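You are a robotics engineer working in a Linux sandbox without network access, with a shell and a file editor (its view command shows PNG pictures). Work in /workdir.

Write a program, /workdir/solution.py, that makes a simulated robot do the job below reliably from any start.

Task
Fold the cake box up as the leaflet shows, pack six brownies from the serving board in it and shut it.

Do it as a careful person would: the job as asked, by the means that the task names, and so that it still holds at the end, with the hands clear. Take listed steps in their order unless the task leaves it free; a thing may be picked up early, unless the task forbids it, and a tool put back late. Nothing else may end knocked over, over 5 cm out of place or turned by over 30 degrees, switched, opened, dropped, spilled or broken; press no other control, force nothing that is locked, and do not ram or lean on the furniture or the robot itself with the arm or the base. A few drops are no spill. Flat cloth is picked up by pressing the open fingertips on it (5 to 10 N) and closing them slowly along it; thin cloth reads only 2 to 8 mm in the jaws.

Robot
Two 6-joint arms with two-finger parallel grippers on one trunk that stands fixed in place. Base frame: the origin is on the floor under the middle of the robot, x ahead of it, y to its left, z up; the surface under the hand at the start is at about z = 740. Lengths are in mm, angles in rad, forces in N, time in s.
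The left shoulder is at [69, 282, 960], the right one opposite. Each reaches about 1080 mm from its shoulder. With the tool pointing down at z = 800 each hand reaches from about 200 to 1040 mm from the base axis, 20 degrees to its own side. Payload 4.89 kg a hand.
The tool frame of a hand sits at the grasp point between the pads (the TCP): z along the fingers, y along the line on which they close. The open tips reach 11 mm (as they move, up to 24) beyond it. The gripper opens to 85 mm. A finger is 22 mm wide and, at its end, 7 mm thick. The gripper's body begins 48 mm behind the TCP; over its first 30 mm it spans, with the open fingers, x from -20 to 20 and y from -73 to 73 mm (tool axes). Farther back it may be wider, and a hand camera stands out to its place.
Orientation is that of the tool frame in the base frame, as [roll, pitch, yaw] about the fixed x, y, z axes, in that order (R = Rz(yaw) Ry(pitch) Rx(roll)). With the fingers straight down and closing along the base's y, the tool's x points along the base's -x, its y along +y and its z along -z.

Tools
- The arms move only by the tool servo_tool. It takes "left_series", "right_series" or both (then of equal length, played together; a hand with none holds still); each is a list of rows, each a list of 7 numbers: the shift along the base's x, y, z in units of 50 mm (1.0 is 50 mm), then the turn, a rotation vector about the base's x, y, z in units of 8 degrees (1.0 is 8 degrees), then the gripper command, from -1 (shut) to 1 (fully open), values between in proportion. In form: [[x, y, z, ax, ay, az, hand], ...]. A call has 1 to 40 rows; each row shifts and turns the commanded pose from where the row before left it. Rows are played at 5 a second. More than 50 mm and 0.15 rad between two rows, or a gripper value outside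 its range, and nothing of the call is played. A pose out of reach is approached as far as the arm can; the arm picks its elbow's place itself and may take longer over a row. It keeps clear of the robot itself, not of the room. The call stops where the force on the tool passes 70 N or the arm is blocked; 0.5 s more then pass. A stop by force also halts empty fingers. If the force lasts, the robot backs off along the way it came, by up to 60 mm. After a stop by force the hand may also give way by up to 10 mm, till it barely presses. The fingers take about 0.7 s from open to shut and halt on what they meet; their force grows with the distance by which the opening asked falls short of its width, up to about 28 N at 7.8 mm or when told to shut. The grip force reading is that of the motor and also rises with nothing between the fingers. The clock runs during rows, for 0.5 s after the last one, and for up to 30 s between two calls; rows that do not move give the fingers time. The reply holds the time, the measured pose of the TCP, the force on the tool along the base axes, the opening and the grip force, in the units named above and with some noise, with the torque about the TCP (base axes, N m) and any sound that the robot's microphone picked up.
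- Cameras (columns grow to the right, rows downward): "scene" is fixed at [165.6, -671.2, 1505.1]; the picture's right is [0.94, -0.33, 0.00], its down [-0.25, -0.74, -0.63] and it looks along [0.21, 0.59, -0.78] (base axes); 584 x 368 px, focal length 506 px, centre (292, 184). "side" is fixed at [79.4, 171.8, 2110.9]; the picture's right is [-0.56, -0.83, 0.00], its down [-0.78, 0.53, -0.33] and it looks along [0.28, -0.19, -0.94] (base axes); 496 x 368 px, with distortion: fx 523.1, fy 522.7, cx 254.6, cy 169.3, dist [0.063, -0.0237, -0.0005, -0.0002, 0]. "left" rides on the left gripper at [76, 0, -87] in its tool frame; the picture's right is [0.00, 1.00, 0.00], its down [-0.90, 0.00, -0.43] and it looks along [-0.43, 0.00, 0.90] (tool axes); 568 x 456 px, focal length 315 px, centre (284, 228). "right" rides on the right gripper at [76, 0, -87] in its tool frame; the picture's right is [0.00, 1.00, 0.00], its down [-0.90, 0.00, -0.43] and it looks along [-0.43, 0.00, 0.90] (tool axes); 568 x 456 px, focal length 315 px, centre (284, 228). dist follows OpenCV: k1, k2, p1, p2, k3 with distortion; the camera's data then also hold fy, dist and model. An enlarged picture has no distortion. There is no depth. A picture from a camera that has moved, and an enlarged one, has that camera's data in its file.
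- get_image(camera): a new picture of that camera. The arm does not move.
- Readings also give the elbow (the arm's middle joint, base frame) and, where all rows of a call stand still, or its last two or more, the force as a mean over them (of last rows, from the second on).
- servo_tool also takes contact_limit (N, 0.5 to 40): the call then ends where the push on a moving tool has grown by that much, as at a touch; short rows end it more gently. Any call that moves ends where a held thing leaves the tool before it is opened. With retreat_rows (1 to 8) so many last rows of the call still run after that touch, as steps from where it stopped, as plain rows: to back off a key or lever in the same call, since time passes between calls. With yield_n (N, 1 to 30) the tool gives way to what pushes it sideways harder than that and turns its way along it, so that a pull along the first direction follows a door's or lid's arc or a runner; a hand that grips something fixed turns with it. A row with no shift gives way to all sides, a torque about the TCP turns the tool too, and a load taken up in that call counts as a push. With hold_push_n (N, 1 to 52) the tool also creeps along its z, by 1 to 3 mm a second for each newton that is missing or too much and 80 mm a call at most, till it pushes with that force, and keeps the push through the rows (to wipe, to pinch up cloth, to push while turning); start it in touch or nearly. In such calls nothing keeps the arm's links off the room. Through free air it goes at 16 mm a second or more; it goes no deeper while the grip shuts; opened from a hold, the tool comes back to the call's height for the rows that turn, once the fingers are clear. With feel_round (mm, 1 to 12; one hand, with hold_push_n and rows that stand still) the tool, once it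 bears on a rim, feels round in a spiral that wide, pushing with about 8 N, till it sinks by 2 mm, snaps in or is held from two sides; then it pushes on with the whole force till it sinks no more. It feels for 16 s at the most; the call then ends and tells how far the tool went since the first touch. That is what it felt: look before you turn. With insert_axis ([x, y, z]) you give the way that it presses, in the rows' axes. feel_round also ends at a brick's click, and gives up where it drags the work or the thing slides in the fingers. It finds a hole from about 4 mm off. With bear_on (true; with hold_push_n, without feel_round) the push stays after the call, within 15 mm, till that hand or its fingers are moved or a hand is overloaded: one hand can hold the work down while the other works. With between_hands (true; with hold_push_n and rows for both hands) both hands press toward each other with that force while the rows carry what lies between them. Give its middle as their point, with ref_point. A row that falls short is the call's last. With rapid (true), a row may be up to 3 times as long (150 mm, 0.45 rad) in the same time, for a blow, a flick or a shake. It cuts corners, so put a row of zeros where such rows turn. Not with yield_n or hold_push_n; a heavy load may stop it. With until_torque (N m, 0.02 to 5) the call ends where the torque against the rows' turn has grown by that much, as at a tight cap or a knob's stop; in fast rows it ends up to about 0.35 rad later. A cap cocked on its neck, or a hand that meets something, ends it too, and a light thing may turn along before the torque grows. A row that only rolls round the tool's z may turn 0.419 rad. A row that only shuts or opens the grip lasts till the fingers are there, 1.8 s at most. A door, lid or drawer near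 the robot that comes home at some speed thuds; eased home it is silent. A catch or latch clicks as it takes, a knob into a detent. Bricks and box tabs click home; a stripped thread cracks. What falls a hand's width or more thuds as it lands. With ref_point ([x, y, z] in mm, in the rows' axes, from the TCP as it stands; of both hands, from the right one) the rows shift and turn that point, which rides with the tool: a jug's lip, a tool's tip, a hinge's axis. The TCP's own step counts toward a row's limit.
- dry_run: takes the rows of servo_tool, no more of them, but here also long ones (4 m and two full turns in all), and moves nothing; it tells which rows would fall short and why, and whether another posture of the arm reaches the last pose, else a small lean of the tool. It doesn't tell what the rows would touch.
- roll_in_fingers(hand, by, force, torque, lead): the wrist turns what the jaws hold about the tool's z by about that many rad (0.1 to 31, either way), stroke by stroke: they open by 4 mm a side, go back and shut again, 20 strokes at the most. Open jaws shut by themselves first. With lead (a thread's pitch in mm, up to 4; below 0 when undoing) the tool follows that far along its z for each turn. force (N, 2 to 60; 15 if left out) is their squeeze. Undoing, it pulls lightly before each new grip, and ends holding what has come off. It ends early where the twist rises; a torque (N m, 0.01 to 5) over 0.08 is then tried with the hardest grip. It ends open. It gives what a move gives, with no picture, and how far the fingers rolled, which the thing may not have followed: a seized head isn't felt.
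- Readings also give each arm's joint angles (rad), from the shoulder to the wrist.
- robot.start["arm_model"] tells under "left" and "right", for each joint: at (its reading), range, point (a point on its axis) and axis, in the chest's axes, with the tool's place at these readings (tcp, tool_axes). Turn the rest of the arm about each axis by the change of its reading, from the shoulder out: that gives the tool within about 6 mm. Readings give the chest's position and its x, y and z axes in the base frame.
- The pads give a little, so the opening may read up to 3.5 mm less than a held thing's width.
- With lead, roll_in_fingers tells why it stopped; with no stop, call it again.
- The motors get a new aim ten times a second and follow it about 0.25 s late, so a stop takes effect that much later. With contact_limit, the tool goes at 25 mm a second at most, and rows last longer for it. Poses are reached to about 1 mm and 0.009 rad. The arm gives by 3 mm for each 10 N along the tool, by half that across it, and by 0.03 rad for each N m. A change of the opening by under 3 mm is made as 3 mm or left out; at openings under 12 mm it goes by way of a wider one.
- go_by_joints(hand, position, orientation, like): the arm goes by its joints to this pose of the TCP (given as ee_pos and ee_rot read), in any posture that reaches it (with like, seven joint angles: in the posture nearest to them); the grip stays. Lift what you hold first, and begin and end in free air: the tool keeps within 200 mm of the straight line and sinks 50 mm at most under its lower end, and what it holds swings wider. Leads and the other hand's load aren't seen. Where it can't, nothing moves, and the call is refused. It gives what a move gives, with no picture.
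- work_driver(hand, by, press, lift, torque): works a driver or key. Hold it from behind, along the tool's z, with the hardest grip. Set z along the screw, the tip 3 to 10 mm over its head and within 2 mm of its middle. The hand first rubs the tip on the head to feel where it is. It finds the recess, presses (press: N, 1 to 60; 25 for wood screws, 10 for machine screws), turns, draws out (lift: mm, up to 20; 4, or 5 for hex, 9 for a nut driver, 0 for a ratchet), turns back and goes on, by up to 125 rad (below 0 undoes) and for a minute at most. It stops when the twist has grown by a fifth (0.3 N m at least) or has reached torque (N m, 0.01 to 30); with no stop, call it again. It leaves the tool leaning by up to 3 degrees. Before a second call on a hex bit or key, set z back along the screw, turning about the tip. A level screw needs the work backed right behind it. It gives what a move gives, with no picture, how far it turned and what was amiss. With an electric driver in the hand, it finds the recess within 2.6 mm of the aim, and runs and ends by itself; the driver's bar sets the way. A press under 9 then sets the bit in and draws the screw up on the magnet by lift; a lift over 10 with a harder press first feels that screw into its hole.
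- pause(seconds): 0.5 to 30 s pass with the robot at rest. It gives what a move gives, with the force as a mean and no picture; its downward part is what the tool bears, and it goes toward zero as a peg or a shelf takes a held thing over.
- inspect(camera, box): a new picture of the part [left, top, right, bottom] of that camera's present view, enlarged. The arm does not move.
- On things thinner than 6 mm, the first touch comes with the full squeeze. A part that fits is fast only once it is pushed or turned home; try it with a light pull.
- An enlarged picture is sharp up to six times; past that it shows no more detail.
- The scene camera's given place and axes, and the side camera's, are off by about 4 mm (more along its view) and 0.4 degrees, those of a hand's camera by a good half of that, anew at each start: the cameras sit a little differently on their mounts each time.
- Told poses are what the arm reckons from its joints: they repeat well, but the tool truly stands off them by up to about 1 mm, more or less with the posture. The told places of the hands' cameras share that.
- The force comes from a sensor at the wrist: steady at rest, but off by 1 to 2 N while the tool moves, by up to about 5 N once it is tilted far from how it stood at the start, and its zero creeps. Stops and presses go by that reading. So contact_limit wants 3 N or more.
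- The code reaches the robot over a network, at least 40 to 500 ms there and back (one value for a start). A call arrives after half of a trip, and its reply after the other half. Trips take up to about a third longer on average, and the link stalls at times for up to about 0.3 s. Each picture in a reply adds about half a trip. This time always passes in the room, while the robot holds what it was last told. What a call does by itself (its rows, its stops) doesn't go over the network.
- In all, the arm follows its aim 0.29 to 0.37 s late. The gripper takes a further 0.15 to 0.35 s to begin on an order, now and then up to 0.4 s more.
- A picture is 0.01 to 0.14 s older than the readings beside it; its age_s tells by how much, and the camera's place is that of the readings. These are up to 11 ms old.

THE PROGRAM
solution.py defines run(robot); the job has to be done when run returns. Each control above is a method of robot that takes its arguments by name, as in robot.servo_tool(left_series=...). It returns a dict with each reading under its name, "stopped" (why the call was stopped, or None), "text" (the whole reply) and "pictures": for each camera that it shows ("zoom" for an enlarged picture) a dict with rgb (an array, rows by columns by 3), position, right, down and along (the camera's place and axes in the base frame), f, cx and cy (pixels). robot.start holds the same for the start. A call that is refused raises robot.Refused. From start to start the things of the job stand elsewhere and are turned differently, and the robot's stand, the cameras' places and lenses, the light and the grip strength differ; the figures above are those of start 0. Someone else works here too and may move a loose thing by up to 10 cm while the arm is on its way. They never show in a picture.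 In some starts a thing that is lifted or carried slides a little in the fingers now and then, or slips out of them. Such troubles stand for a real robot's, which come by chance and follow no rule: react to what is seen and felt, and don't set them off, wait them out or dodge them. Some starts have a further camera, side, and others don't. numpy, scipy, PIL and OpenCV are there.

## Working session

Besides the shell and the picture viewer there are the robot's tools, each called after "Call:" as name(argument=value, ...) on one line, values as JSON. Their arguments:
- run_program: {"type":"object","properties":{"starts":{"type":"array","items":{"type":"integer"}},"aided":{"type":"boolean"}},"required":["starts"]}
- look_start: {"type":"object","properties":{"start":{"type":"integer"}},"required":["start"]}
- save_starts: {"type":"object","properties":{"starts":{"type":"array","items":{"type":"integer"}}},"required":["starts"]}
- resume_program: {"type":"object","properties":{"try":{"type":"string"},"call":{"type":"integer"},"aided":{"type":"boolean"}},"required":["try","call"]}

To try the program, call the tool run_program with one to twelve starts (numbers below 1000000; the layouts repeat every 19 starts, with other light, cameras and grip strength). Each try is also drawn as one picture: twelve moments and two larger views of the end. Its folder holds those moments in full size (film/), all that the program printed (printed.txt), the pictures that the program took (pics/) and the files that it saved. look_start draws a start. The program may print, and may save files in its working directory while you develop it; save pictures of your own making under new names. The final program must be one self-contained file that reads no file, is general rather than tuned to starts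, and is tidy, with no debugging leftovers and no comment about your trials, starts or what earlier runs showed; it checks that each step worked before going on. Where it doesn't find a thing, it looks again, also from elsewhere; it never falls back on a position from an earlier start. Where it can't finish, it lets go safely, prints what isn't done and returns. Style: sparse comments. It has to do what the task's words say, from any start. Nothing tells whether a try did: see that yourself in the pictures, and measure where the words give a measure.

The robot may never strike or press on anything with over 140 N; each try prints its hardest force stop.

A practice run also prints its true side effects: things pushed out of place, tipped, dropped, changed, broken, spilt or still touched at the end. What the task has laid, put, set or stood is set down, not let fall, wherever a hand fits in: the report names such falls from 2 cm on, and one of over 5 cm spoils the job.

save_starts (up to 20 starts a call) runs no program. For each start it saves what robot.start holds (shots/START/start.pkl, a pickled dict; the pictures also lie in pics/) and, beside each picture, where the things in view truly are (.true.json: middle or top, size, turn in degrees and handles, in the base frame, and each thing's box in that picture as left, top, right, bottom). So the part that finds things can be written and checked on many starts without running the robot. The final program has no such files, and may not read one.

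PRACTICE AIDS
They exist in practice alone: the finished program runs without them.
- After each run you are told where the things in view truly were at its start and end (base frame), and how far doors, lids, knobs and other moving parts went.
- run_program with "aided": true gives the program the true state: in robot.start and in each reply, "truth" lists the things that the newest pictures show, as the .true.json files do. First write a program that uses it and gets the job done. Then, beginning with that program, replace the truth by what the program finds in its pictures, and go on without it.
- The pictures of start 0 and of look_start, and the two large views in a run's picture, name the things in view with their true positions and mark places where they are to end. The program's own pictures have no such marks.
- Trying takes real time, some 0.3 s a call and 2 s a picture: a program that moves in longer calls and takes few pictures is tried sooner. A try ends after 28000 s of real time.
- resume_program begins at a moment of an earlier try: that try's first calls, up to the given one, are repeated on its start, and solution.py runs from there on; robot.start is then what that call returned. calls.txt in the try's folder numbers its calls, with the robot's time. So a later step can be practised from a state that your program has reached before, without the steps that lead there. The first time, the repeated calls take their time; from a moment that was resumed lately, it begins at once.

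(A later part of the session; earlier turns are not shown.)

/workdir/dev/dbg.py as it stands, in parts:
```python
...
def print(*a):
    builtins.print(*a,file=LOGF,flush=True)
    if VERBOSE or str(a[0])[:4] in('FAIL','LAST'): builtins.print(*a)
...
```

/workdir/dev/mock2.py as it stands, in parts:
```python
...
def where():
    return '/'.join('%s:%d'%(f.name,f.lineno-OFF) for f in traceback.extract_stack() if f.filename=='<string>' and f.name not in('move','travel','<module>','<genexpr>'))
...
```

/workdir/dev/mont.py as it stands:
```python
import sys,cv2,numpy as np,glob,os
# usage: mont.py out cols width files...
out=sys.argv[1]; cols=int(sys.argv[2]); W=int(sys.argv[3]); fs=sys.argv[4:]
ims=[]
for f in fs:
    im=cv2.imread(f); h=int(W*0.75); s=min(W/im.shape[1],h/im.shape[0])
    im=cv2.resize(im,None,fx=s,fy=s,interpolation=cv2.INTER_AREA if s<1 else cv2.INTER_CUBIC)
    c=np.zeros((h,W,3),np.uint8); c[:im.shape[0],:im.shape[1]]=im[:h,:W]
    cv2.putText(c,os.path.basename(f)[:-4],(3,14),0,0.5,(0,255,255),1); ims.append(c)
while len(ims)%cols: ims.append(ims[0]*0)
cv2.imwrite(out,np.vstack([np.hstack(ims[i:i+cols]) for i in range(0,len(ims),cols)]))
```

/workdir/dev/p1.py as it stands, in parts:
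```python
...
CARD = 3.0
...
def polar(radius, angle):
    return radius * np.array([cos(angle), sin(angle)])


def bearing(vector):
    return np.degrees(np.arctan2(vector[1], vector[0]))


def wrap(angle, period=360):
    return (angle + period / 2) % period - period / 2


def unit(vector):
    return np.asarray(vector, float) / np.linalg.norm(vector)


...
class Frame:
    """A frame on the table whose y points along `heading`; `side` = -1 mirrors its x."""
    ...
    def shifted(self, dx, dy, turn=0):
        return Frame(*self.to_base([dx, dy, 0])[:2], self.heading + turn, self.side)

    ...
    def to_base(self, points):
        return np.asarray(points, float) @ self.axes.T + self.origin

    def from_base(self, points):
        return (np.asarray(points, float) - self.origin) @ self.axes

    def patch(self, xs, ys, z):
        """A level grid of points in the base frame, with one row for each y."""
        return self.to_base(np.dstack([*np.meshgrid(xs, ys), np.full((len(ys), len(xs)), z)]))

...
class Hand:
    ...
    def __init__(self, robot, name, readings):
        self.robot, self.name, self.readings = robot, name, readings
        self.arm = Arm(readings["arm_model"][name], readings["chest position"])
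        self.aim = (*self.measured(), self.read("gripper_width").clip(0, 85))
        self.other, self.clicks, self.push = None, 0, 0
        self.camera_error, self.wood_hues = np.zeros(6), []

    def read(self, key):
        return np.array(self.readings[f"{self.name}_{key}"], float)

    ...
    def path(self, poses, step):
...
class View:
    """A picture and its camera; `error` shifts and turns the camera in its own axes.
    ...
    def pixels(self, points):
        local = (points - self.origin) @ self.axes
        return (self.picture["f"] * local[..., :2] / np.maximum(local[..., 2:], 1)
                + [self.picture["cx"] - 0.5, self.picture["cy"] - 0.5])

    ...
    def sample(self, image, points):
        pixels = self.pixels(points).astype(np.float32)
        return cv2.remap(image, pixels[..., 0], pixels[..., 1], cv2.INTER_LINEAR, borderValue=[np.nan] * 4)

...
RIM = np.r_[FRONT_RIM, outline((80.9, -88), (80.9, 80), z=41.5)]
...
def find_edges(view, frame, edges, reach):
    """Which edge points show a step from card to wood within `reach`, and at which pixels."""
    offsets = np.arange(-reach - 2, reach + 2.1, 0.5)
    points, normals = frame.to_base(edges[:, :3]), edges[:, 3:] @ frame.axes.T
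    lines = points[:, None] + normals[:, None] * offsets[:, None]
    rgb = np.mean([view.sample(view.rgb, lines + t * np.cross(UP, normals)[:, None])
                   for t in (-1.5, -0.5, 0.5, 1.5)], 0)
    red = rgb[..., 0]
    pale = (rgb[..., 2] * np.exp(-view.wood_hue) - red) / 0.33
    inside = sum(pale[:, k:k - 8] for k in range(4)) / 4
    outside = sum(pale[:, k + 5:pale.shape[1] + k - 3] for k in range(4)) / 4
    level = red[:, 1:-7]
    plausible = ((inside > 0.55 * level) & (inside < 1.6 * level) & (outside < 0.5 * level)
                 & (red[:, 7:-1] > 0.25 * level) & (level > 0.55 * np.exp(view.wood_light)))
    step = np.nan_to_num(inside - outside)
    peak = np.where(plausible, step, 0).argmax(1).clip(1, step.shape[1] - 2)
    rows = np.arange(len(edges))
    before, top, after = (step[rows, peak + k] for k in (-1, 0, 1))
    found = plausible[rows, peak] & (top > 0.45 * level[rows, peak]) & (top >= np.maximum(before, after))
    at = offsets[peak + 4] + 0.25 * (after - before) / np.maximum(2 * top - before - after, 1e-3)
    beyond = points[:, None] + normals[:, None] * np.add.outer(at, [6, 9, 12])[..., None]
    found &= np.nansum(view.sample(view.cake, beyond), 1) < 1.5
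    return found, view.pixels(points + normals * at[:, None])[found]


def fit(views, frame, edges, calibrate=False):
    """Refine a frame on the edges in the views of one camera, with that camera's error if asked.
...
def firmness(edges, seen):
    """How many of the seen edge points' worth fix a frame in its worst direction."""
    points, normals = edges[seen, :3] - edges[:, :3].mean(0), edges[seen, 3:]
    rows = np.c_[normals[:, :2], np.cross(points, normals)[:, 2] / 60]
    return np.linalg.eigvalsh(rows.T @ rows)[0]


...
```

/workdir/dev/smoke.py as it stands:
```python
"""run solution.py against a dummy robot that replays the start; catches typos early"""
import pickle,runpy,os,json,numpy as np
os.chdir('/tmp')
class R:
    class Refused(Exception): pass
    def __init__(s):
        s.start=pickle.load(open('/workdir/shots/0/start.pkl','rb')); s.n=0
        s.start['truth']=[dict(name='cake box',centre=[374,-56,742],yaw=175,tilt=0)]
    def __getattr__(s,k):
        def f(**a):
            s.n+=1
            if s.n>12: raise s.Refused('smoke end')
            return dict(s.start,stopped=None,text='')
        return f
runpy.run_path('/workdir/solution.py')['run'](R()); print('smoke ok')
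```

```bash
cd /workdir && cat > dev/rim_off.py <<'E'
import sys,json,glob,os; sys.path.insert(0,'/workdir/dev')
import numpy as np, cv2
src=open('/workdir/dev/p1.py').read()+open('/workdir/dev/p2.py').read(); exec(src)
np.set_printoptions(precision=1,suppress=True,linewidth=220)
def load(f):
    p=json.load(open(f[:-4]+'.json')); p={k:(np.array(v) if isinstance(v,list) else v) for k,v in p.items()}
    p['rgb']=cv2.imread(f)[...,::-1].copy(); return p
def views_of(run,cam):
    hues=[]; out={}
    for f in sorted(glob.glob(run+'/pics/*_%s.png'%cam))[1:]:
        v=View(load(f),np.zeros(6),hues); hues=v.wood_hues; out[int(os.path.basename(f)[:3])]=v
    return out
def draw(v,frame,edges,seen,name):
    im=cv2.resize(v.picture['rgb'][...,::-1],None,fx=3,fy=3,interpolation=cv2.INTER_CUBIC)
    for p,s in zip(v.pixels(frame.to_base(edges[:,:3])),seen): cv2.circle(im,tuple(int(round(x)) for x in (p*3+1)),2,(0,255,0) if s else (0,0,255),-1)
    cv2.imwrite(name,im[:820,150:1050])
if __name__=='__main__':
  for run,F,ns in (('runs/215_start351',Frame(658,94,223,1),(219,222,225,228,231)),('runs/215_start354',Frame(646,93,229,1),(217,220,223,226,229))):
    V=views_of(run,'left')
    print([round(h,2) for h in V[ns[-1]].wood_hues])
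    for n in ns:
        v=V[n]; fr,_,seen=fit([v],F,RIM)
        print(n,'hue %.2f'%v.wood_hue,F.from_base(fr.origin)[:2],'%.1f'%(fr.heading-F.heading),'firm %.1f'%firmness(RIM,seen),'front',seen[:40].sum(),'near',seen[40::2].sum(),'far',seen[41::2].sum())
        draw(v,fr,RIM,seen,'/tmp/r_%d.png'%n)
E
python dev/rim_off.py; python dev/mont.py /tmp/m.png 2 800 /tmp/r_219.png /tmp/r_217.png
```

```text
[np.float32(-0.46), np.float32(-0.47), np.float32(-0.45), np.float32(-0.48), np.float32(-0.46), np.float32(-0.45), np.float32(-0.47), np.float32(-0.46), np.float32(-0.45), np.float32(-0.46), np.float32(-0.46), np.float32(-0.46), np.float32(-0.46), np.float32(-0.46), np.float32(-0.47), np.float32(-0.45), np.float32(-0.46)]
219 hue -0.46 [-0.8  3.2] 0.1 firm 2.8 front 40 near 1 far 2
222 hue -0.46 [-1.   3.1] 0.1 firm 2.7 front 40 near 1 far 2
225 hue -0.47 [0.1 3.7] 0.1 firm 2.9 front 40 near 1 far 2
228 hue -0.46 [-0.9  3.4] 0.1 firm 1.9 front 40 near 1 far 1
231 hue -0.46 [-0.6  3.3] 0.1 firm 1.9 front 40 near 1 far 1
[np.float32(-0.54), np.float32(-0.55), np.float32(-0.52), np.float32(-0.54), np.float32(-0.52), np.float32(-0.55), np.float32(-0.54), np.float32(-0.53), np.float32(-0.53), np.float32(-0.52), np.float32(-0.53), np.float32(-0.5), np.float32(-0.51), np.float32(-0.52), np.float32(-0.54), np.float32(-0.52), np.float32(-0.52), np.float32(-0.53)]
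217 hue -0.54 [0.9 2. ] -0.1 firm 3.1 front 15 near 1 far 3
220 hue -0.54 [1.4 2. ] -0.0 firm 1.7 front 13 near 0 far 2
223 hue -0.54 [0.6 1.9] -0.0 firm 5.3 front 22 near 1 far 5
226 hue -0.54 [ 4. -0.] -1.4 firm 1.3 front 8 near 11 far 1
229 hue -0.54 [-0.5  1.7] -0.1 firm 0.8 front 8 near 1 far 0
```

View /tmp/m.png

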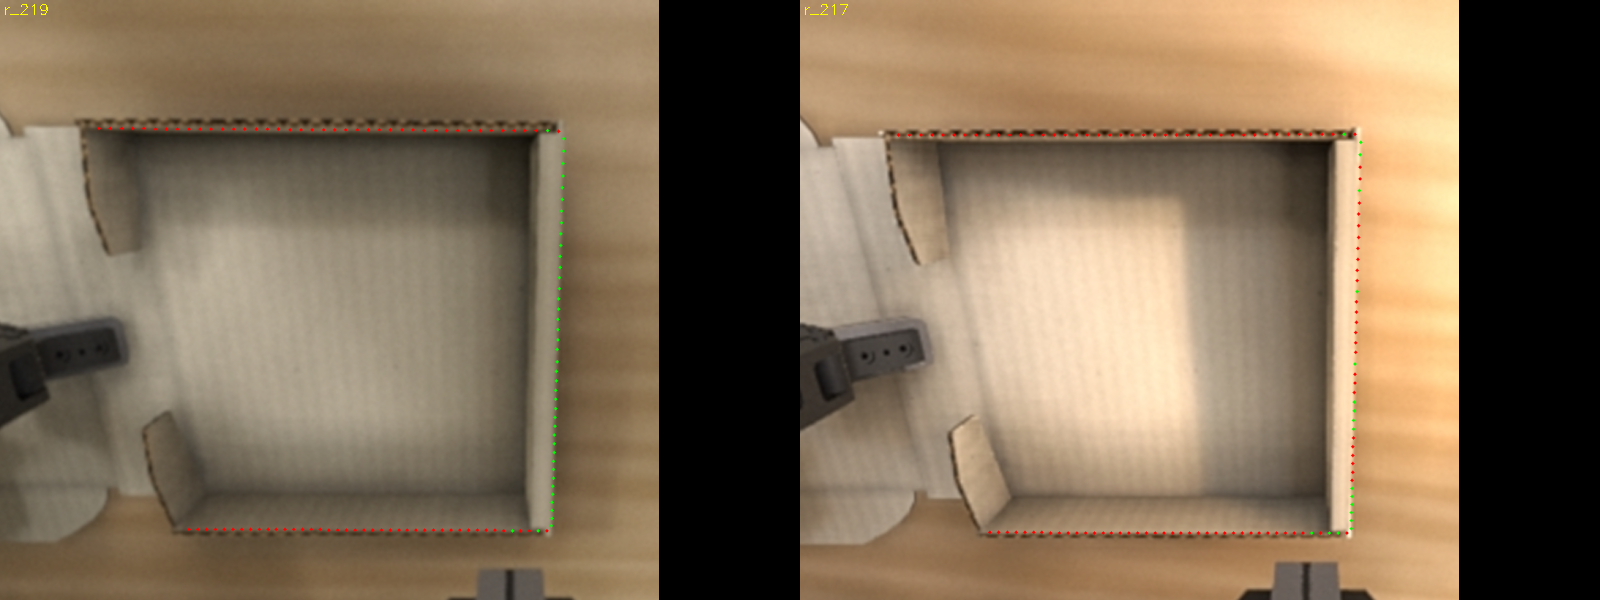

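```bash
cd /workdir && cat > dev/rim_off2.py <<'E'
exec(open('/workdir/dev/rim_off.py').read().split("if __name__")[0])
np.set_printoptions(precision=2,suppress=True,linewidth=220)
for run,F,ns in (('runs/215_start351',Frame(658,94,223,1),(219,225)),('runs/215_start354',Frame(646,93,229,1),(217,223))):
    V=views_of(run,'left')
    for n in ns:
        v=V[n]; fr,_,seen=fit([v],F,RIM)
        for name,s in (('near',1),('far',-1)):
            xs=s*np.arange(73,90,1.)
            rgb=v.sample(v.rgb,fr.patch(xs,np.arange(-60,60,1.),41.5)); m=rgb.mean(0)
            print(n,name,'lev',m[:,0]/np.exp(v.wood_light)); print('      pale',(m[:,2]*np.exp(-v.wood_hue)/m[:,0]-1)/.33)
            l=np.log(rgb.sum(2)); print('      flute',np.abs(l[8:]+l[:-8]-2*l[4:-4]).mean(0))
E
python dev/rim_off2.py; ls runs | awk -F_ '{print $1}' | uniq -c | awk '$1>=6' | tr '\n' ' '
```

```text
219 near lev [0.6  0.57 0.53 0.48 0.43 0.39 0.38 0.58 0.78 0.73 0.57 0.69 0.8  0.82 0.82 0.83 0.84]
      pale [ 0.66  0.65  0.64  0.6   0.55  0.45  0.15  0.21  0.15 -0.16 -0.56 -0.17 -0.01 -0.04 -0.08 -0.1  -0.12]
      flute [0.04 0.04 0.04 0.04 0.05 0.05 0.05 0.05 0.05 0.11 0.65 0.6  0.05 0.02 0.02 0.02 0.02]
219 far lev [0.76 0.78 0.79 0.8  0.82 0.83 0.85 0.86 0.81 0.69 0.63 0.67 0.71 0.73 0.73 0.73 0.74]
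      pale [ 0.48  0.48  0.48  0.48  0.48  0.47  0.47  0.42  0.29 -0.05 -0.3  -0.25 -0.17 -0.17 -0.19 -0.19 -0.18]
      flute [0.04 0.04 0.05 0.04 0.04 0.04 0.03 0.03 0.03 0.1  0.34 0.27 0.09 0.02 0.02 0.03 0.02]
225 near lev [0.42 0.37 0.37 0.51 0.62 0.64 0.67 0.75 0.82 0.69 0.66 0.81 0.87 0.88 0.88 0.89 0.9 ]
      pale [ 0.61  0.51  0.28  0.37  0.39  0.31  0.23  0.14  0.04 -0.3  -0.36 -0.03  0.02 -0.02 -0.05 -0.06 -0.07]
      flute [0.04 0.04 0.05 0.04 0.03 0.04 0.03 0.03 0.07 0.13 0.68 0.24 0.02 0.02 0.02 0.02 0.02]
225 far lev [0.75 0.77 0.79 0.82 0.85 0.87 0.9  0.91 0.87 0.75 0.63 0.62 0.65 0.67 0.69 0.71 0.73]
      pale [ 0.64  0.62  0.61  0.61  0.62  0.61  0.59  0.54  0.41  0.12 -0.24 -0.31 -0.27 -0.23 -0.2  -0.19 -0.17]
      flute [0.03 0.03 0.03 0.03 0.03 0.03 0.03 0.02 0.02 0.05 0.23 0.28 0.15 0.04 0.02 0.03 0.02]
217 near lev [0.51 0.49 0.46 0.43 0.41 0.38 0.54 0.77 0.58 0.57 0.83 0.87 0.89 0.92 0.93 0.94 0.95]
      pale [ 0.64  0.64  0.62  0.58  0.58  0.28  0.13  0.17 -0.52 -0.6  -0.1  -0.2  -0.24 -0.22 -0.21 -0.21 -0.21]
      flute [0.04 0.04 0.04 0.04 0.04 0.04 0.04 0.08 0.17 1.01 0.06 0.02 0.01 0.01 0.01 0.01 0.01]
217 far lev [0.81 0.83 0.84 0.85 0.87 0.88 0.91 0.91 0.81 0.63 0.58 0.7  0.75 0.77 0.78 0.78 0.78]
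      pale [ 0.44  0.43  0.44  0.44  0.45  0.46  0.49  0.49  0.31 -0.2  -0.54 -0.26 -0.26 -0.3  -0.32 -0.32 -0.32]
      flute [0.04 0.04 0.04 0.04 0.04 0.04 0.04 0.02 0.03 0.16 0.66 0.17 0.02 0.02 0.01 0.01 0.01]
223 near lev [0.39 0.35 0.37 0.53 0.57 0.56 0.62 0.73 0.62 0.59 0.82 0.91 0.9  0.89 0.9  0.91 0.92]
      pale [ 0.51  0.35  0.17  0.41  0.33  0.19  0.09  0.11 -0.31 -0.58 -0.13 -0.13 -0.2  -0.2  -0.19 -0.18 -0.18]
      flute [0.04 0.05 0.04 0.03 0.03 0.03 0.04 0.09 0.09 0.79 0.21 0.02 0.01 0.01 0.01 0.01 0.01]
223 far lev [0.73 0.74 0.77 0.8  0.82 0.85 0.86 0.84 0.75 0.58 0.57 0.61 0.65 0.66 0.68 0.68 0.68]
      pale [ 0.54  0.53  0.54  0.56  0.57  0.58  0.56  0.48  0.26 -0.23 -0.27 -0.14 -0.06 -0.06 -0.08 -0.12 -0.15]
      flute [0.03 0.03 0.03 0.03 0.03 0.03 0.02 0.02 0.06 0.22 0.48 0.3  0.06 0.02 0.02 0.01 0.01]
      6 063       6 068       6 084      10 087      10 091       6 097       6 098       7 109       6 119       6 120       7 121      12 122      10 134       9 135      10 150      10 174      10 175      10 183      12 189      10 190       6 204       8 206       7 209      12 215 
```

```bash
cd /workdir && cat > dev/rim_set.py <<'E'
"""collect rim views"""
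exec(open('/workdir/dev/rim_off.py').read().split("if __name__")[0].replace("; exec(src)","; exec(src.replace('inside > 0.55 * level','inside > 0.3 * level'))"))
import pickle
out=[]
for run in sorted(sum((glob.glob('runs/%s_start*'%k) for k in sys.argv[2:]),[])):
    for cam in ('left','right'):
        hues=[]
        fs=sorted(glob.glob(run+'/pics/*_%s.png'%cam))[1:]
        for i,f in enumerate(fs):
            p=load(f); n=int(os.path.basename(f)[:3])
            old=hues; v=View(p,np.zeros(6),hues); hues=v.wood_hues
            if n<190 or abs(p['position'][2]-1061)>6 or abs(p['along'][2]+0.9)>0.02: continue
            near=-unit(np.r_[p['along'][:2],0]); best=(0,)
            for side in (1,-1):
                heading=bearing(near)+90*side
                for y in (-70,0,-30,30,60):
                    F=Frame(0,0,heading,side); F=Frame(*(p['position']-F.axes@[71,y,0])[:2],heading,side)
                    c=find_edges(v,F,RIM,5)[0]
                    if min(c[:40].sum(),c[40:].sum())>best[0]: best=(min(c[:40].sum(),c[40:].sum()),F,y)
            if best[0]>=8:
                fr,_,seen=fit([v],best[1],RIM)
                if seen.sum()>30: out.append((f,[float(h) for h in old],(*fr.origin[:2],fr.heading,fr.side),best[2]))
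pickle.dump(out,open(sys.argv[1],'wb')); print(sys.argv[1],len(out))
E
nproc; for k in 174 175 183 189 190 215 150 134; do OMP_NUM_THREADS=1 timeout 500 python dev/rim_set.py /tmp/rim_$k.pk $k & done; wait
```

```text
2
/tmp/rim_134.pk 104
/tmp/rim_190.pk 99
/tmp/rim_150.pk 91
/tmp/rim_183.pk 99
/tmp/rim_175.pk 105
/tmp/rim_174.pk 104
/tmp/rim_215.pk 114
/tmp/rim_189.pk 135
```

```bash
cd /workdir && cat > dev/rim_eval.py <<'E'
import pickle,sys
base=open('/workdir/dev/rim_off.py').read().split("if __name__")[0]; exec(base)
variants={}
for name,t in (('0.55',0.55),('0.4',0.4),('0.3',0.3)):
    ns={}; exec(src.replace('inside > 0.55 * level','inside > %s * level'%t),ns); variants[name]=ns
S=sum((pickle.load(open(f,'rb')) for f in sorted(glob.glob('/tmp/rim_*.pk'))),[])
S=S[int(sys.argv[1])::2]
rng=np.random.default_rng(0); R=[]
for f,h,F,y in S:
    v=View(load(f),np.zeros(6),h); F=Frame(*F); row=[]
    near=F.shifted(*rng.normal(0,3,2),rng.normal(0,1)); 
    far=F.shifted(*polar(rng.uniform(15,100),rng.uniform(0,360)),rng.normal(0,8))
    for name,ns in variants.items():
        fr,_,seen=ns['fit']([v],near,RIM); a=[firmness(RIM,seen),*F.from_base(fr.origin)[:2],wrap(fr.heading-F.heading),seen[:40].sum(),seen[40::2].sum(),seen[41::2].sum()]
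        fr,_,seen=ns['fit']([v],far,RIM); row.append(a+[firmness(RIM,seen),np.linalg.norm(fr.origin-F.origin)])
    R.append((f,y,np.array(row)))
pickle.dump(R,open('/tmp/ev_%s.p'%sys.argv[1],'wb'))
E
for k in 0 1; do OMP_NUM_THREADS=1 timeout 560 python dev/rim_eval.py $k & done; wait
cat > dev/rim_sum.py <<'E'
import pickle,numpy as np
np.set_printoptions(precision=2,suppress=True,linewidth=200)
R=sum((pickle.load(open('/tmp/ev_%d.p'%k,'rb')) for k in (0,1)),[]); A=np.array([r[2] for r in R]); print(len(R))
for i in range(A.shape[1]):
    a=A[:,i]; ok=a[:,0]>=8
    print(i,'fail',(~ok).sum(),'firm pct',np.percentile(a[:,0],[1,2,5,10,50]),'err95',np.percentile(np.abs(a[ok,1:4]),95,0),'max',np.abs(a[ok,1:4]).max(0),'mean',a[ok,1:4].mean(0),'counts p5',np.percentile(a[:,4:7],5,0),'wrong',((a[:,7]>=8)&(a[:,8]>4)).sum())
    print('   ',sorted({R[k][0].split('/')[1] for k in np.flatnonzero(~ok)}))
    print('   wrong',[(R[k][0].split('/')[1]+R[k][0][-14:-4],a[k,7:].round(0).tolist()) for k in np.flatnonzero((a[:,7]>=8)&(a[:,8]>4))][:8])
E
python dev/rim_sum.py
```

```text
851
0 fail 16 firm pct [ 5.64  9.28 13.93 19.46 28.18] err95 [0.44 0.01 0.12] max [13.65 13.68  1.27] mean [0.01 0.03 0.  ] counts p5 [28.  0. 15.] wrong 14
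    ['134_start204', '174_start318', '175_start320', '175_start324', '189_start5049', '190_start343', '215_start351', '215_start354']
   wrong [('183_start332s/495_left', [9.0, 36.0]), ('183_start337/426_right', [24.0, 20.0]), ('189_start5039s/524_left', [27.0, 15.0]), ('189_start5064/466_right', [29.0, 13.0]), ('215_start350/365_right', [18.0, 19.0]), ('215_start361s/463_left', [23.0, 20.0]), ('134_start206/400_right', [28.0, 6.0]), ('174_start314/477_right', [9.0, 25.0])]
1 fail 2 firm pct [15.09 17.9  23.75 25.51 29.84] err95 [0.3  0.01 0.08] max [ 7.89 13.68  0.29] mean [-0.    0.03  0.  ] counts p5 [29.   0.  34.5] wrong 14
    ['215_start351', '215_start354']
   wrong [('183_start332s/495_left', [9.0, 36.0]), ('183_start337/426_right', [26.0, 20.0]), ('189_start5039s/524_left', [27.0, 15.0]), ('215_start350/365_right', [19.0, 19.0]), ('215_start361s/463_left', [24.0, 20.0]), ('134_start206/400_right', [28.0, 6.0]), ('174_start314/477_right', [9.0, 25.0]), ('183_start337s/465_left', [9.0, 24.0])]
2 fail 0 firm pct [16.51 18.99 24.4  26.74 31.5 ] err95 [0.05 0.   0.03] max [ 7.89 13.68  0.29] mean [ 0.01  0.03 -0.  ] counts p5 [29.  0. 38.] wrong 12
    []
   wrong [('183_start332s/495_left', [9.0, 36.0]), ('183_start337/426_right', [26.0, 20.0]), ('189_start5039s/524_left', [27.0, 15.0]), ('215_start350/365_right', [19.0, 19.0]), ('174_start314/477_right', [9.0, 25.0]), ('183_start337s/465_left', [9.0, 24.0]), ('183_start337/433_right', [25.0, 27.0]), ('189_start5049/428_right', [28.0, 20.0])]
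```

```bash
cd /workdir && cat > dev/rim_wrong.py <<'E'
import pickle
exec(open('/workdir/dev/rim_off.py').read().split("if __name__")[0].replace("; exec(src)","; exec(src.replace('inside > 0.55 * level','inside > 0.3 * level'))"))
S=sum((pickle.load(open(f,'rb')) for f in sorted(glob.glob('/tmp/rim_*.pk'))),[])
k=0
for par in (0,1):
    rng=np.random.default_rng(0); E=pickle.load(open('/tmp/ev_%d.p'%par,'rb'))
    for (f,h,F,y),e in zip(S[par::2],E):
        F=Frame(*F); near=F.shifted(*rng.normal(0,3,2),rng.normal(0,1)); far=F.shifted(*polar(rng.uniform(15,100),rng.uniform(0,360)),rng.normal(0,8))
        a=e[2][2]
        for bad,init in ((a[7]>=8 and a[8]>4,far),(np.abs(a[1:3]).max()>2,near)):
            if bad:
                v=View(load(f),np.zeros(6),h); fr,_,seen=fit([v],init,RIM)
                print(k,f,y,'init',F.from_base(init.origin)[:2],'->',F.from_base(fr.origin)[:2],'%.0f'%wrap(fr.heading-F.heading),seen[:40].sum(),seen[40::2].sum(),seen[41::2].sum())
                im=cv2.resize(v.picture['rgb'][...,::-1],None,fx=2,fy=2,interpolation=cv2.INTER_CUBIC)
                for p,s in zip(v.pixels(fr.to_base(RIM[:,:3])),seen): cv2.circle(im,tuple(int(round(x)) for x in (p*2+.5)),3,(0,255,0) if s else (0,0,255),-1)
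                cv2.imwrite('/tmp/w_%02d.png'%k,im[:620,150:1000]); k+=1
E
rm -f /tmp/w_*.png; python dev/rim_wrong.py; python dev/mont.py /tmp/m.png 4 400 /tmp/w_*.png
```

```text
0 runs/174_start312/pics/462_left.png 0 init [-1.6 -1.6] -> [4.1 0. ] 0 40 3 39
1 runs/175_start329/pics/478_left.png 0 init [-4.   0.9] -> [ 0.  13.7] 0 26 0 41
2 runs/183_start332/pics/495_left.png 0 init [ 3.5 46.6] -> [-0.1 36.3] 0 9 0 34
3 runs/183_start337/pics/426_right.png 0 init [24.6 30.6] -> [-0.  20.2] 0 27 25 38
4 runs/189_start5039/pics/524_left.png 0 init [ 23.1 -20.1] -> [  6.3 -13.2] -0 40 1 39
5 runs/190_start346/pics/494_left.png 0 init [ 4.4 -3.1] -> [7.9 0. ] 0 37 0 40
6 runs/215_start350/pics/365_right.png 0 init [17.7 46.2] -> [-0.1 19.3] 0 20 23 38
7 runs/215_start353/pics/530_left.png 0 init [ 2.7 -2.1] -> [-5.6  0. ] -0 40 41 1
8 runs/150_start302/pics/455_left.png 0 init [-1.1  1.8] -> [-0.  12.9] -0 38 40 0
9 runs/174_start314/pics/477_right.png 0 init [ 0.6 36.9] -> [-1.9 24.5] 2 9 15 25
10 runs/183_start337/pics/465_left.png 0 init [-11.7  25.5] -> [ 0.  24.1] -0 9 0 36
11 runs/183_start337/pics/433_right.png 60 init [24.6 30.6] -> [-0.1 27.2] 0 25 39 36
12 runs/189_start5049/pics/428_right.png 0 init [-15.2  26. ] -> [-0.1 19.8] 0 31 18 36
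13 runs/189_start5070/pics/464_right.png 0 init [10.1 29.1] -> [-0.1 36.3] -0 9 0 35
14 runs/190_start341/pics/464_left.png 0 init [-15.3 -15.3] -> [ -0.1 -13.2] -0 40 4 40
15 runs/215_start357/pics/359_right.png 0 init [16.6 35.4] -> [-0.  19.9] 0 9 36 38
16 runs/215_start361/pics/503_left.png 0 init [-13.6  27.8] -> [ 0.2 23.6] 0 9 0 35
```

View /tmp/m.png

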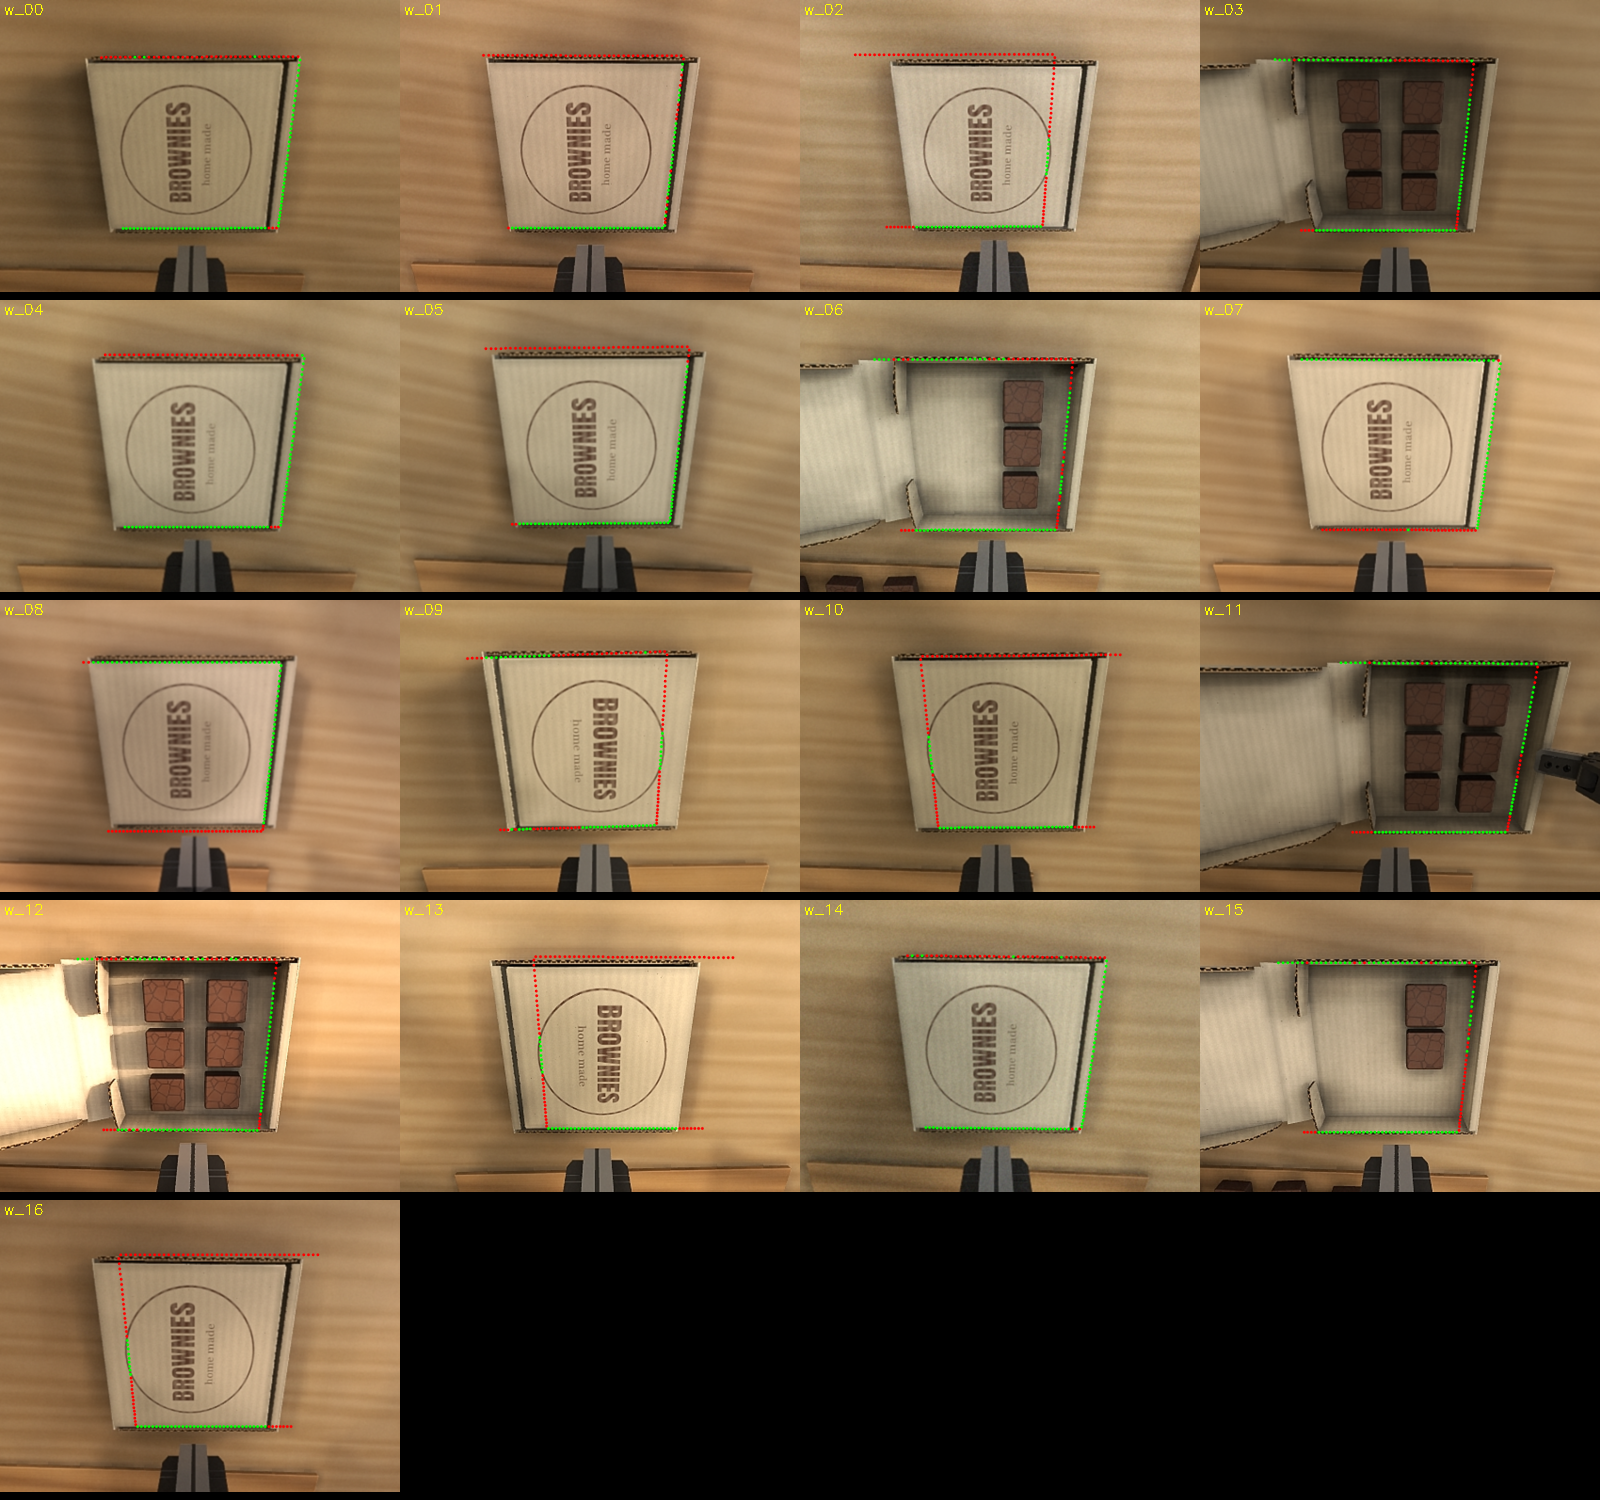

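```bash
cd /workdir && python - <<'E'
s=open('dev/p1.py').read()
old='''    plausible = ((inside > 0.55 * level) & (inside < 1.6 * level) & (outside < 0.5 * level)
'''
new='''    # Upright faces catch warm light from the table and look less pale.
    least = np.where(edges[:, 2:3] > CARD, 0.3, 0.55)
    plausible = ((inside > least * level) & (inside < 1.6 * level) & (outside < 0.5 * level)
'''
assert old in s
open('dev/p1.py','w').write(s.replace(old,new))
E
python dev/rim_off.py | grep firm
for d in runs/{150,174,175,183,189,190,215}_start*; do n=$(ls $d/pics/*scene.png | xargs -n1 basename | cut -c1-3 | tail -n +3 | tr '\n' ' '); c=$(wc -l < $d/calls.txt); [ -n "$n" ] && echo "$(basename $d) calls $c scene at $n"; done
```

```text
219 hue -0.46 [-1.4  3.2] 0.1 firm 29.4 front 40 near 1 far 32
222 hue -0.46 [-1.4  3.1] 0.1 firm 29.9 front 40 near 2 far 39
225 hue -0.47 [-0.7  3.7] 0.1 firm 29.3 front 39 near 2 far 40
228 hue -0.46 [-1.3  3.4] 0.1 firm 29.0 front 40 near 15 far 19
231 hue -0.46 [-1.1  3.3] 0.1 firm 29.0 front 40 near 1 far 38
217 hue -0.54 [0.5 2.1] -0.1 firm 30.0 front 40 near 2 far 41
220 hue -0.54 [0.5 2.1] -0.0 firm 28.6 front 40 near 5 far 40
223 hue -0.54 [0.4 1.9] -0.1 firm 26.7 front 40 near 2 far 38
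226 hue -0.54 [1.  1.7] -0.0 firm 28.3 front 40 near 1 far 41
229 hue -0.54 [0.5 1.8] -0.1 firm 25.4 front 40 near 3 far 35
150_start305 calls 432 scene at 445 448 
174_start312 calls 413 scene at 010 
174_start318 calls 414 scene at 265 268 
175_start320 calls 413 scene at 207 
175_start324 calls 452 scene at 464 467 
183_start330 calls 425 scene at 441 
183_start333 calls 19 scene at 010 016 
189_start5049 calls 418 scene at 207 
190_start343 calls 434 scene at 447 450 453 
190_start349 calls 453 scene at 463 466 469 
215_start351 calls 196 scene at 220 223 226 229 232 
215_start354 calls 195 scene at 218 221 224 227 230 
```

```bash
cd /workdir && cat > dev/rim_off3.py <<'E'
exec(open('/workdir/dev/rim_off.py').read().split("if __name__")[0])
S=sum((__import__('pickle').load(open(f,'rb')) for f in sorted(glob.glob('/tmp/rim_*.pk'))),[])
for run,n in (('runs/150_start305',445),('runs/183_start330',441),('runs/190_start349',463),('runs/190_start343',447),('runs/175_start324',464)):
    f=glob.glob(run+'/pics/%03d_*.png'%(n-1))[0]; cam=f.split('_')[-1][:-4]
    F=Frame(*[s for s in S if s[0].startswith(run) and int(os.path.basename(s[0])[:3])<n-2][-1][2])
    V=views_of(run,cam)
    for k in [k for k in V if n-1<=k<n+10]:
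        v=V[k]; fr,_,seen=fit([v],F,RIM)
        print(run,k,'hue %.2f'%v.wood_hue,F.from_base(fr.origin)[:2],'%.1f'%(fr.heading-F.heading),'firm %.1f'%firmness(RIM,seen),'front',seen[:40].sum(),'near',seen[40::2].sum(),'far',seen[41::2].sum())
        if k==n-1: draw(v,fr,RIM,seen,'/tmp/q_%s.png'%run[-3:])
E
rm -f /tmp/q_*; python dev/rim_off3.py; python dev/mont.py /tmp/m.png 3 520 /tmp/q_*.png
```

```text
runs/150_start305 444 hue -0.53 [-1.   0.3] 0.2 firm 30.4 front 33 near 7 far 39
runs/150_start305 447 hue -0.53 [-0.9  0.3] 0.1 firm 31.7 front 34 near 6 far 41
runs/150_start305 450 hue -0.53 [-1.1  0.3] 0.1 firm 29.9 front 33 near 2 far 40
runs/183_start330 440 hue -0.65 [-2.7 -5.2] 0.2 firm 28.3 front 34 near 2 far 39
runs/183_start330 443 hue -0.65 [-2.7 -5.2] 0.2 firm 28.3 front 34 near 2 far 39
runs/190_start349 462 hue -0.63 [ 1.3 -1. ] -0.1 firm 33.0 front 34 near 5 far 39
runs/190_start349 465 hue -0.63 [ 1.2 -1. ] -0.1 firm 31.4 front 34 near 3 far 40
runs/190_start349 468 hue -0.63 [ 1.8 -1.1] -0.1 firm 24.9 front 34 near 3 far 35
runs/190_start349 471 hue -0.63 [ 1.3 -1.2] -0.2 firm 31.4 front 33 near 6 far 39
runs/190_start343 446 hue -0.54 [1.5 3. ] 0.4 firm 18.6 front 33 near 18 far 23
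runs/190_start343 449 hue -0.54 [1.2 2.9] 0.3 firm 29.2 front 33 near 30 far 28
runs/190_start343 452 hue -0.54 [1.6 3. ] 0.1 firm 26.6 front 34 near 0 far 37
runs/190_start343 455 hue -0.54 [3.2 3.1] 0.2 firm 22.3 front 33 near 0 far 37
runs/175_start324 463 hue -0.50 [1.  1.5] 0.1 firm 26.8 front 30 near 5 far 39
runs/175_start324 466 hue -0.50 [0.9 1.4] 0.1 firm 26.2 front 30 near 6 far 38
runs/175_start324 469 hue -0.51 [0.9 1.5] 0.1 firm 28.2 front 33 near 1 far 40
```

View /tmp/m.png

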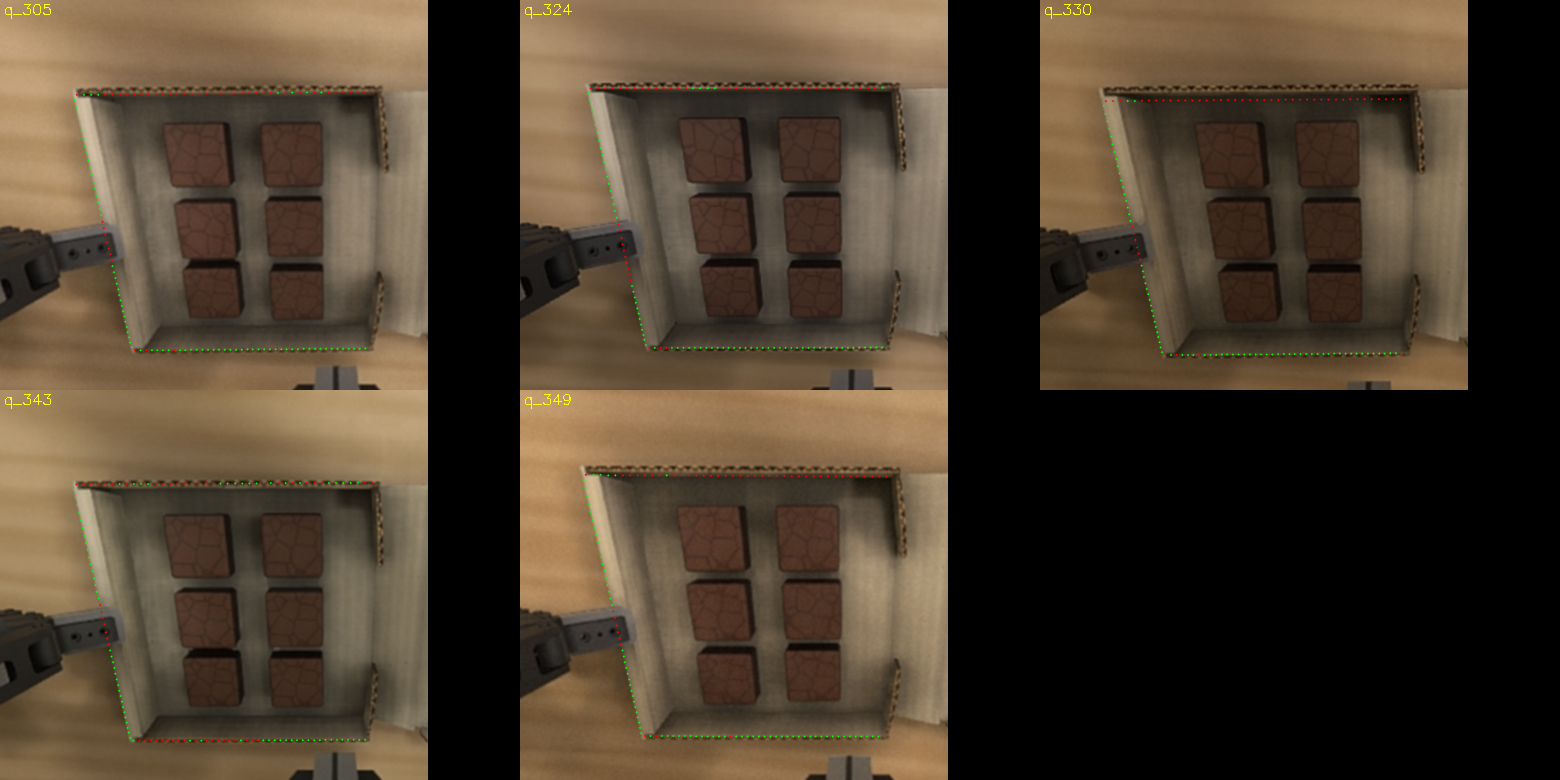

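```bash
cd /workdir && cat > dev/rim_eval2.py <<'E'
import pickle,sys
base=open('/workdir/dev/rim_off.py').read().split("if __name__")[0]; exec(base)
variants={}
for name,subs in (('now',[]),('0.2',[('CARD, 0.3, 0.55','CARD, 0.2, 0.55')]),('dim',[('level > 0.55 * np.exp','level > 0.4 * np.exp')]),('step',[('top > 0.45','top > 0.35')])):
    s=src
    for a,b in subs: assert a in s; s=s.replace(a,b)
    ns={}; exec(s,ns); variants[name]=ns
S=sum((pickle.load(open(f,'rb')) for f in sorted(glob.glob('/tmp/rim_*.pk'))),[])
S=S[int(sys.argv[1])::2]
rng=np.random.default_rng(1); R=[]
for f,h,F,y in S:
    n=int(os.path.basename(f)[:3]); last=int(os.path.basename(sorted(glob.glob(os.path.dirname(f)+'/*.png'))[-1])[:3])
    if last-n<8 and last>400: continue
    v=View(load(f),np.zeros(6),h); F=Frame(*F); row=[]
    near=F.shifted(*rng.normal(0,3,2),rng.normal(0,1)); 
    far=F.shifted(*polar(rng.uniform(15,60),rng.uniform(0,360)),rng.normal(0,5))
    for name,ns in variants.items():
        fr,_,seen=ns['fit']([v],near,RIM); a=[firmness(RIM,seen),*F.from_base(fr.origin)[:2],wrap(fr.heading-F.heading),seen[:40].sum(),seen[40::2].sum(),seen[41::2].sum()]
        fr,_,seen=ns['fit']([v],far,RIM); row.append(a+[firmness(RIM,seen),np.linalg.norm(fr.origin-F.origin)])
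    R.append((f,y,np.array(row)))
pickle.dump(R,open('/tmp/ev_%s.p'%sys.argv[1],'wb'))
E
for k in 0 1; do OMP_NUM_THREADS=1 timeout 570 python dev/rim_eval2.py $k & done; wait; python dev/rim_sum.py | grep -v "^ "; python - <<'E'
import pickle,numpy as np
R=sum((pickle.load(open('/tmp/ev_%d.p'%k,'rb')) for k in (0,1)),[])
for r in sorted(R,key=lambda r:r[2][0,0])[:8]: print(r[0],r[1],r[2][:,0].round(),r[2][0,4:7])
E
```

```text
774
0 fail 0 firm pct [17.9  23.66 26.56 28.22 31.53] err95 [0.06 0.   0.03] max [0.45 0.13 0.12] mean [-0.  0. -0.] counts p5 [31.    0.   38.65] wrong 15
1 fail 0 firm pct [17.94 25.01 27.45 28.25 33.42] err95 [0.26 0.   0.07] max [0.67 0.07 0.2 ] mean [ 0.01  0.   -0.  ] counts p5 [31.  0. 39.] wrong 16
2 fail 0 firm pct [18.28 24.25 26.61 28.25 32.55] err95 [0.18 0.   0.07] max [2.78 0.08 0.15] mean [-0.02 -0.    0.  ] counts p5 [31.  0. 38.] wrong 32
3 fail 0 firm pct [18.95 24.7  27.69 28.36 32.27] err95 [0.08 0.01 0.04] max [0.2  0.1  0.17] mean [-0.  0. -0.] counts p5 [33.  1. 39.] wrong 34
runs/134_start204/pics/223_right.png -70 [8. 8. 8. 8.] [27.  1. 24.]
runs/134_start201/pics/374_right.png 60 [13. 14. 13. 22.] [16.  0. 38.]
runs/134_start207/pics/419_right.png 30 [14. 14. 15. 15.] [16.  5. 36.]
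runs/190_start343/pics/446_left.png 60 [15. 28. 23. 17.] [33. 17. 21.]
runs/190_start340/pics/443_right.png 30 [16. 16. 16. 19.] [21.  0. 35.]
runs/189_start5071/pics/397_left.png 30 [16. 16. 17. 16.] [19. 12. 40.]
runs/183_start338/pics/401_right.png 0 [16. 16. 17. 17.] [24. 12. 41.]
runs/175_start322/pics/425_right.png -70 [18. 18. 16. 18.] [18. 19. 42.]
```

```bash
cd /workdir && cat dev/p1.py dev/p2.py > solution.py && python dev/smoke.py | tail -1; cp solution.py dev/sol_216.py; cp dev/p1.py dev/p1_216.py; cp dev/p2.py dev/p2_216.py; awk 'length>110' solution.py | wc -l
```

```text
smoke ok
0
```

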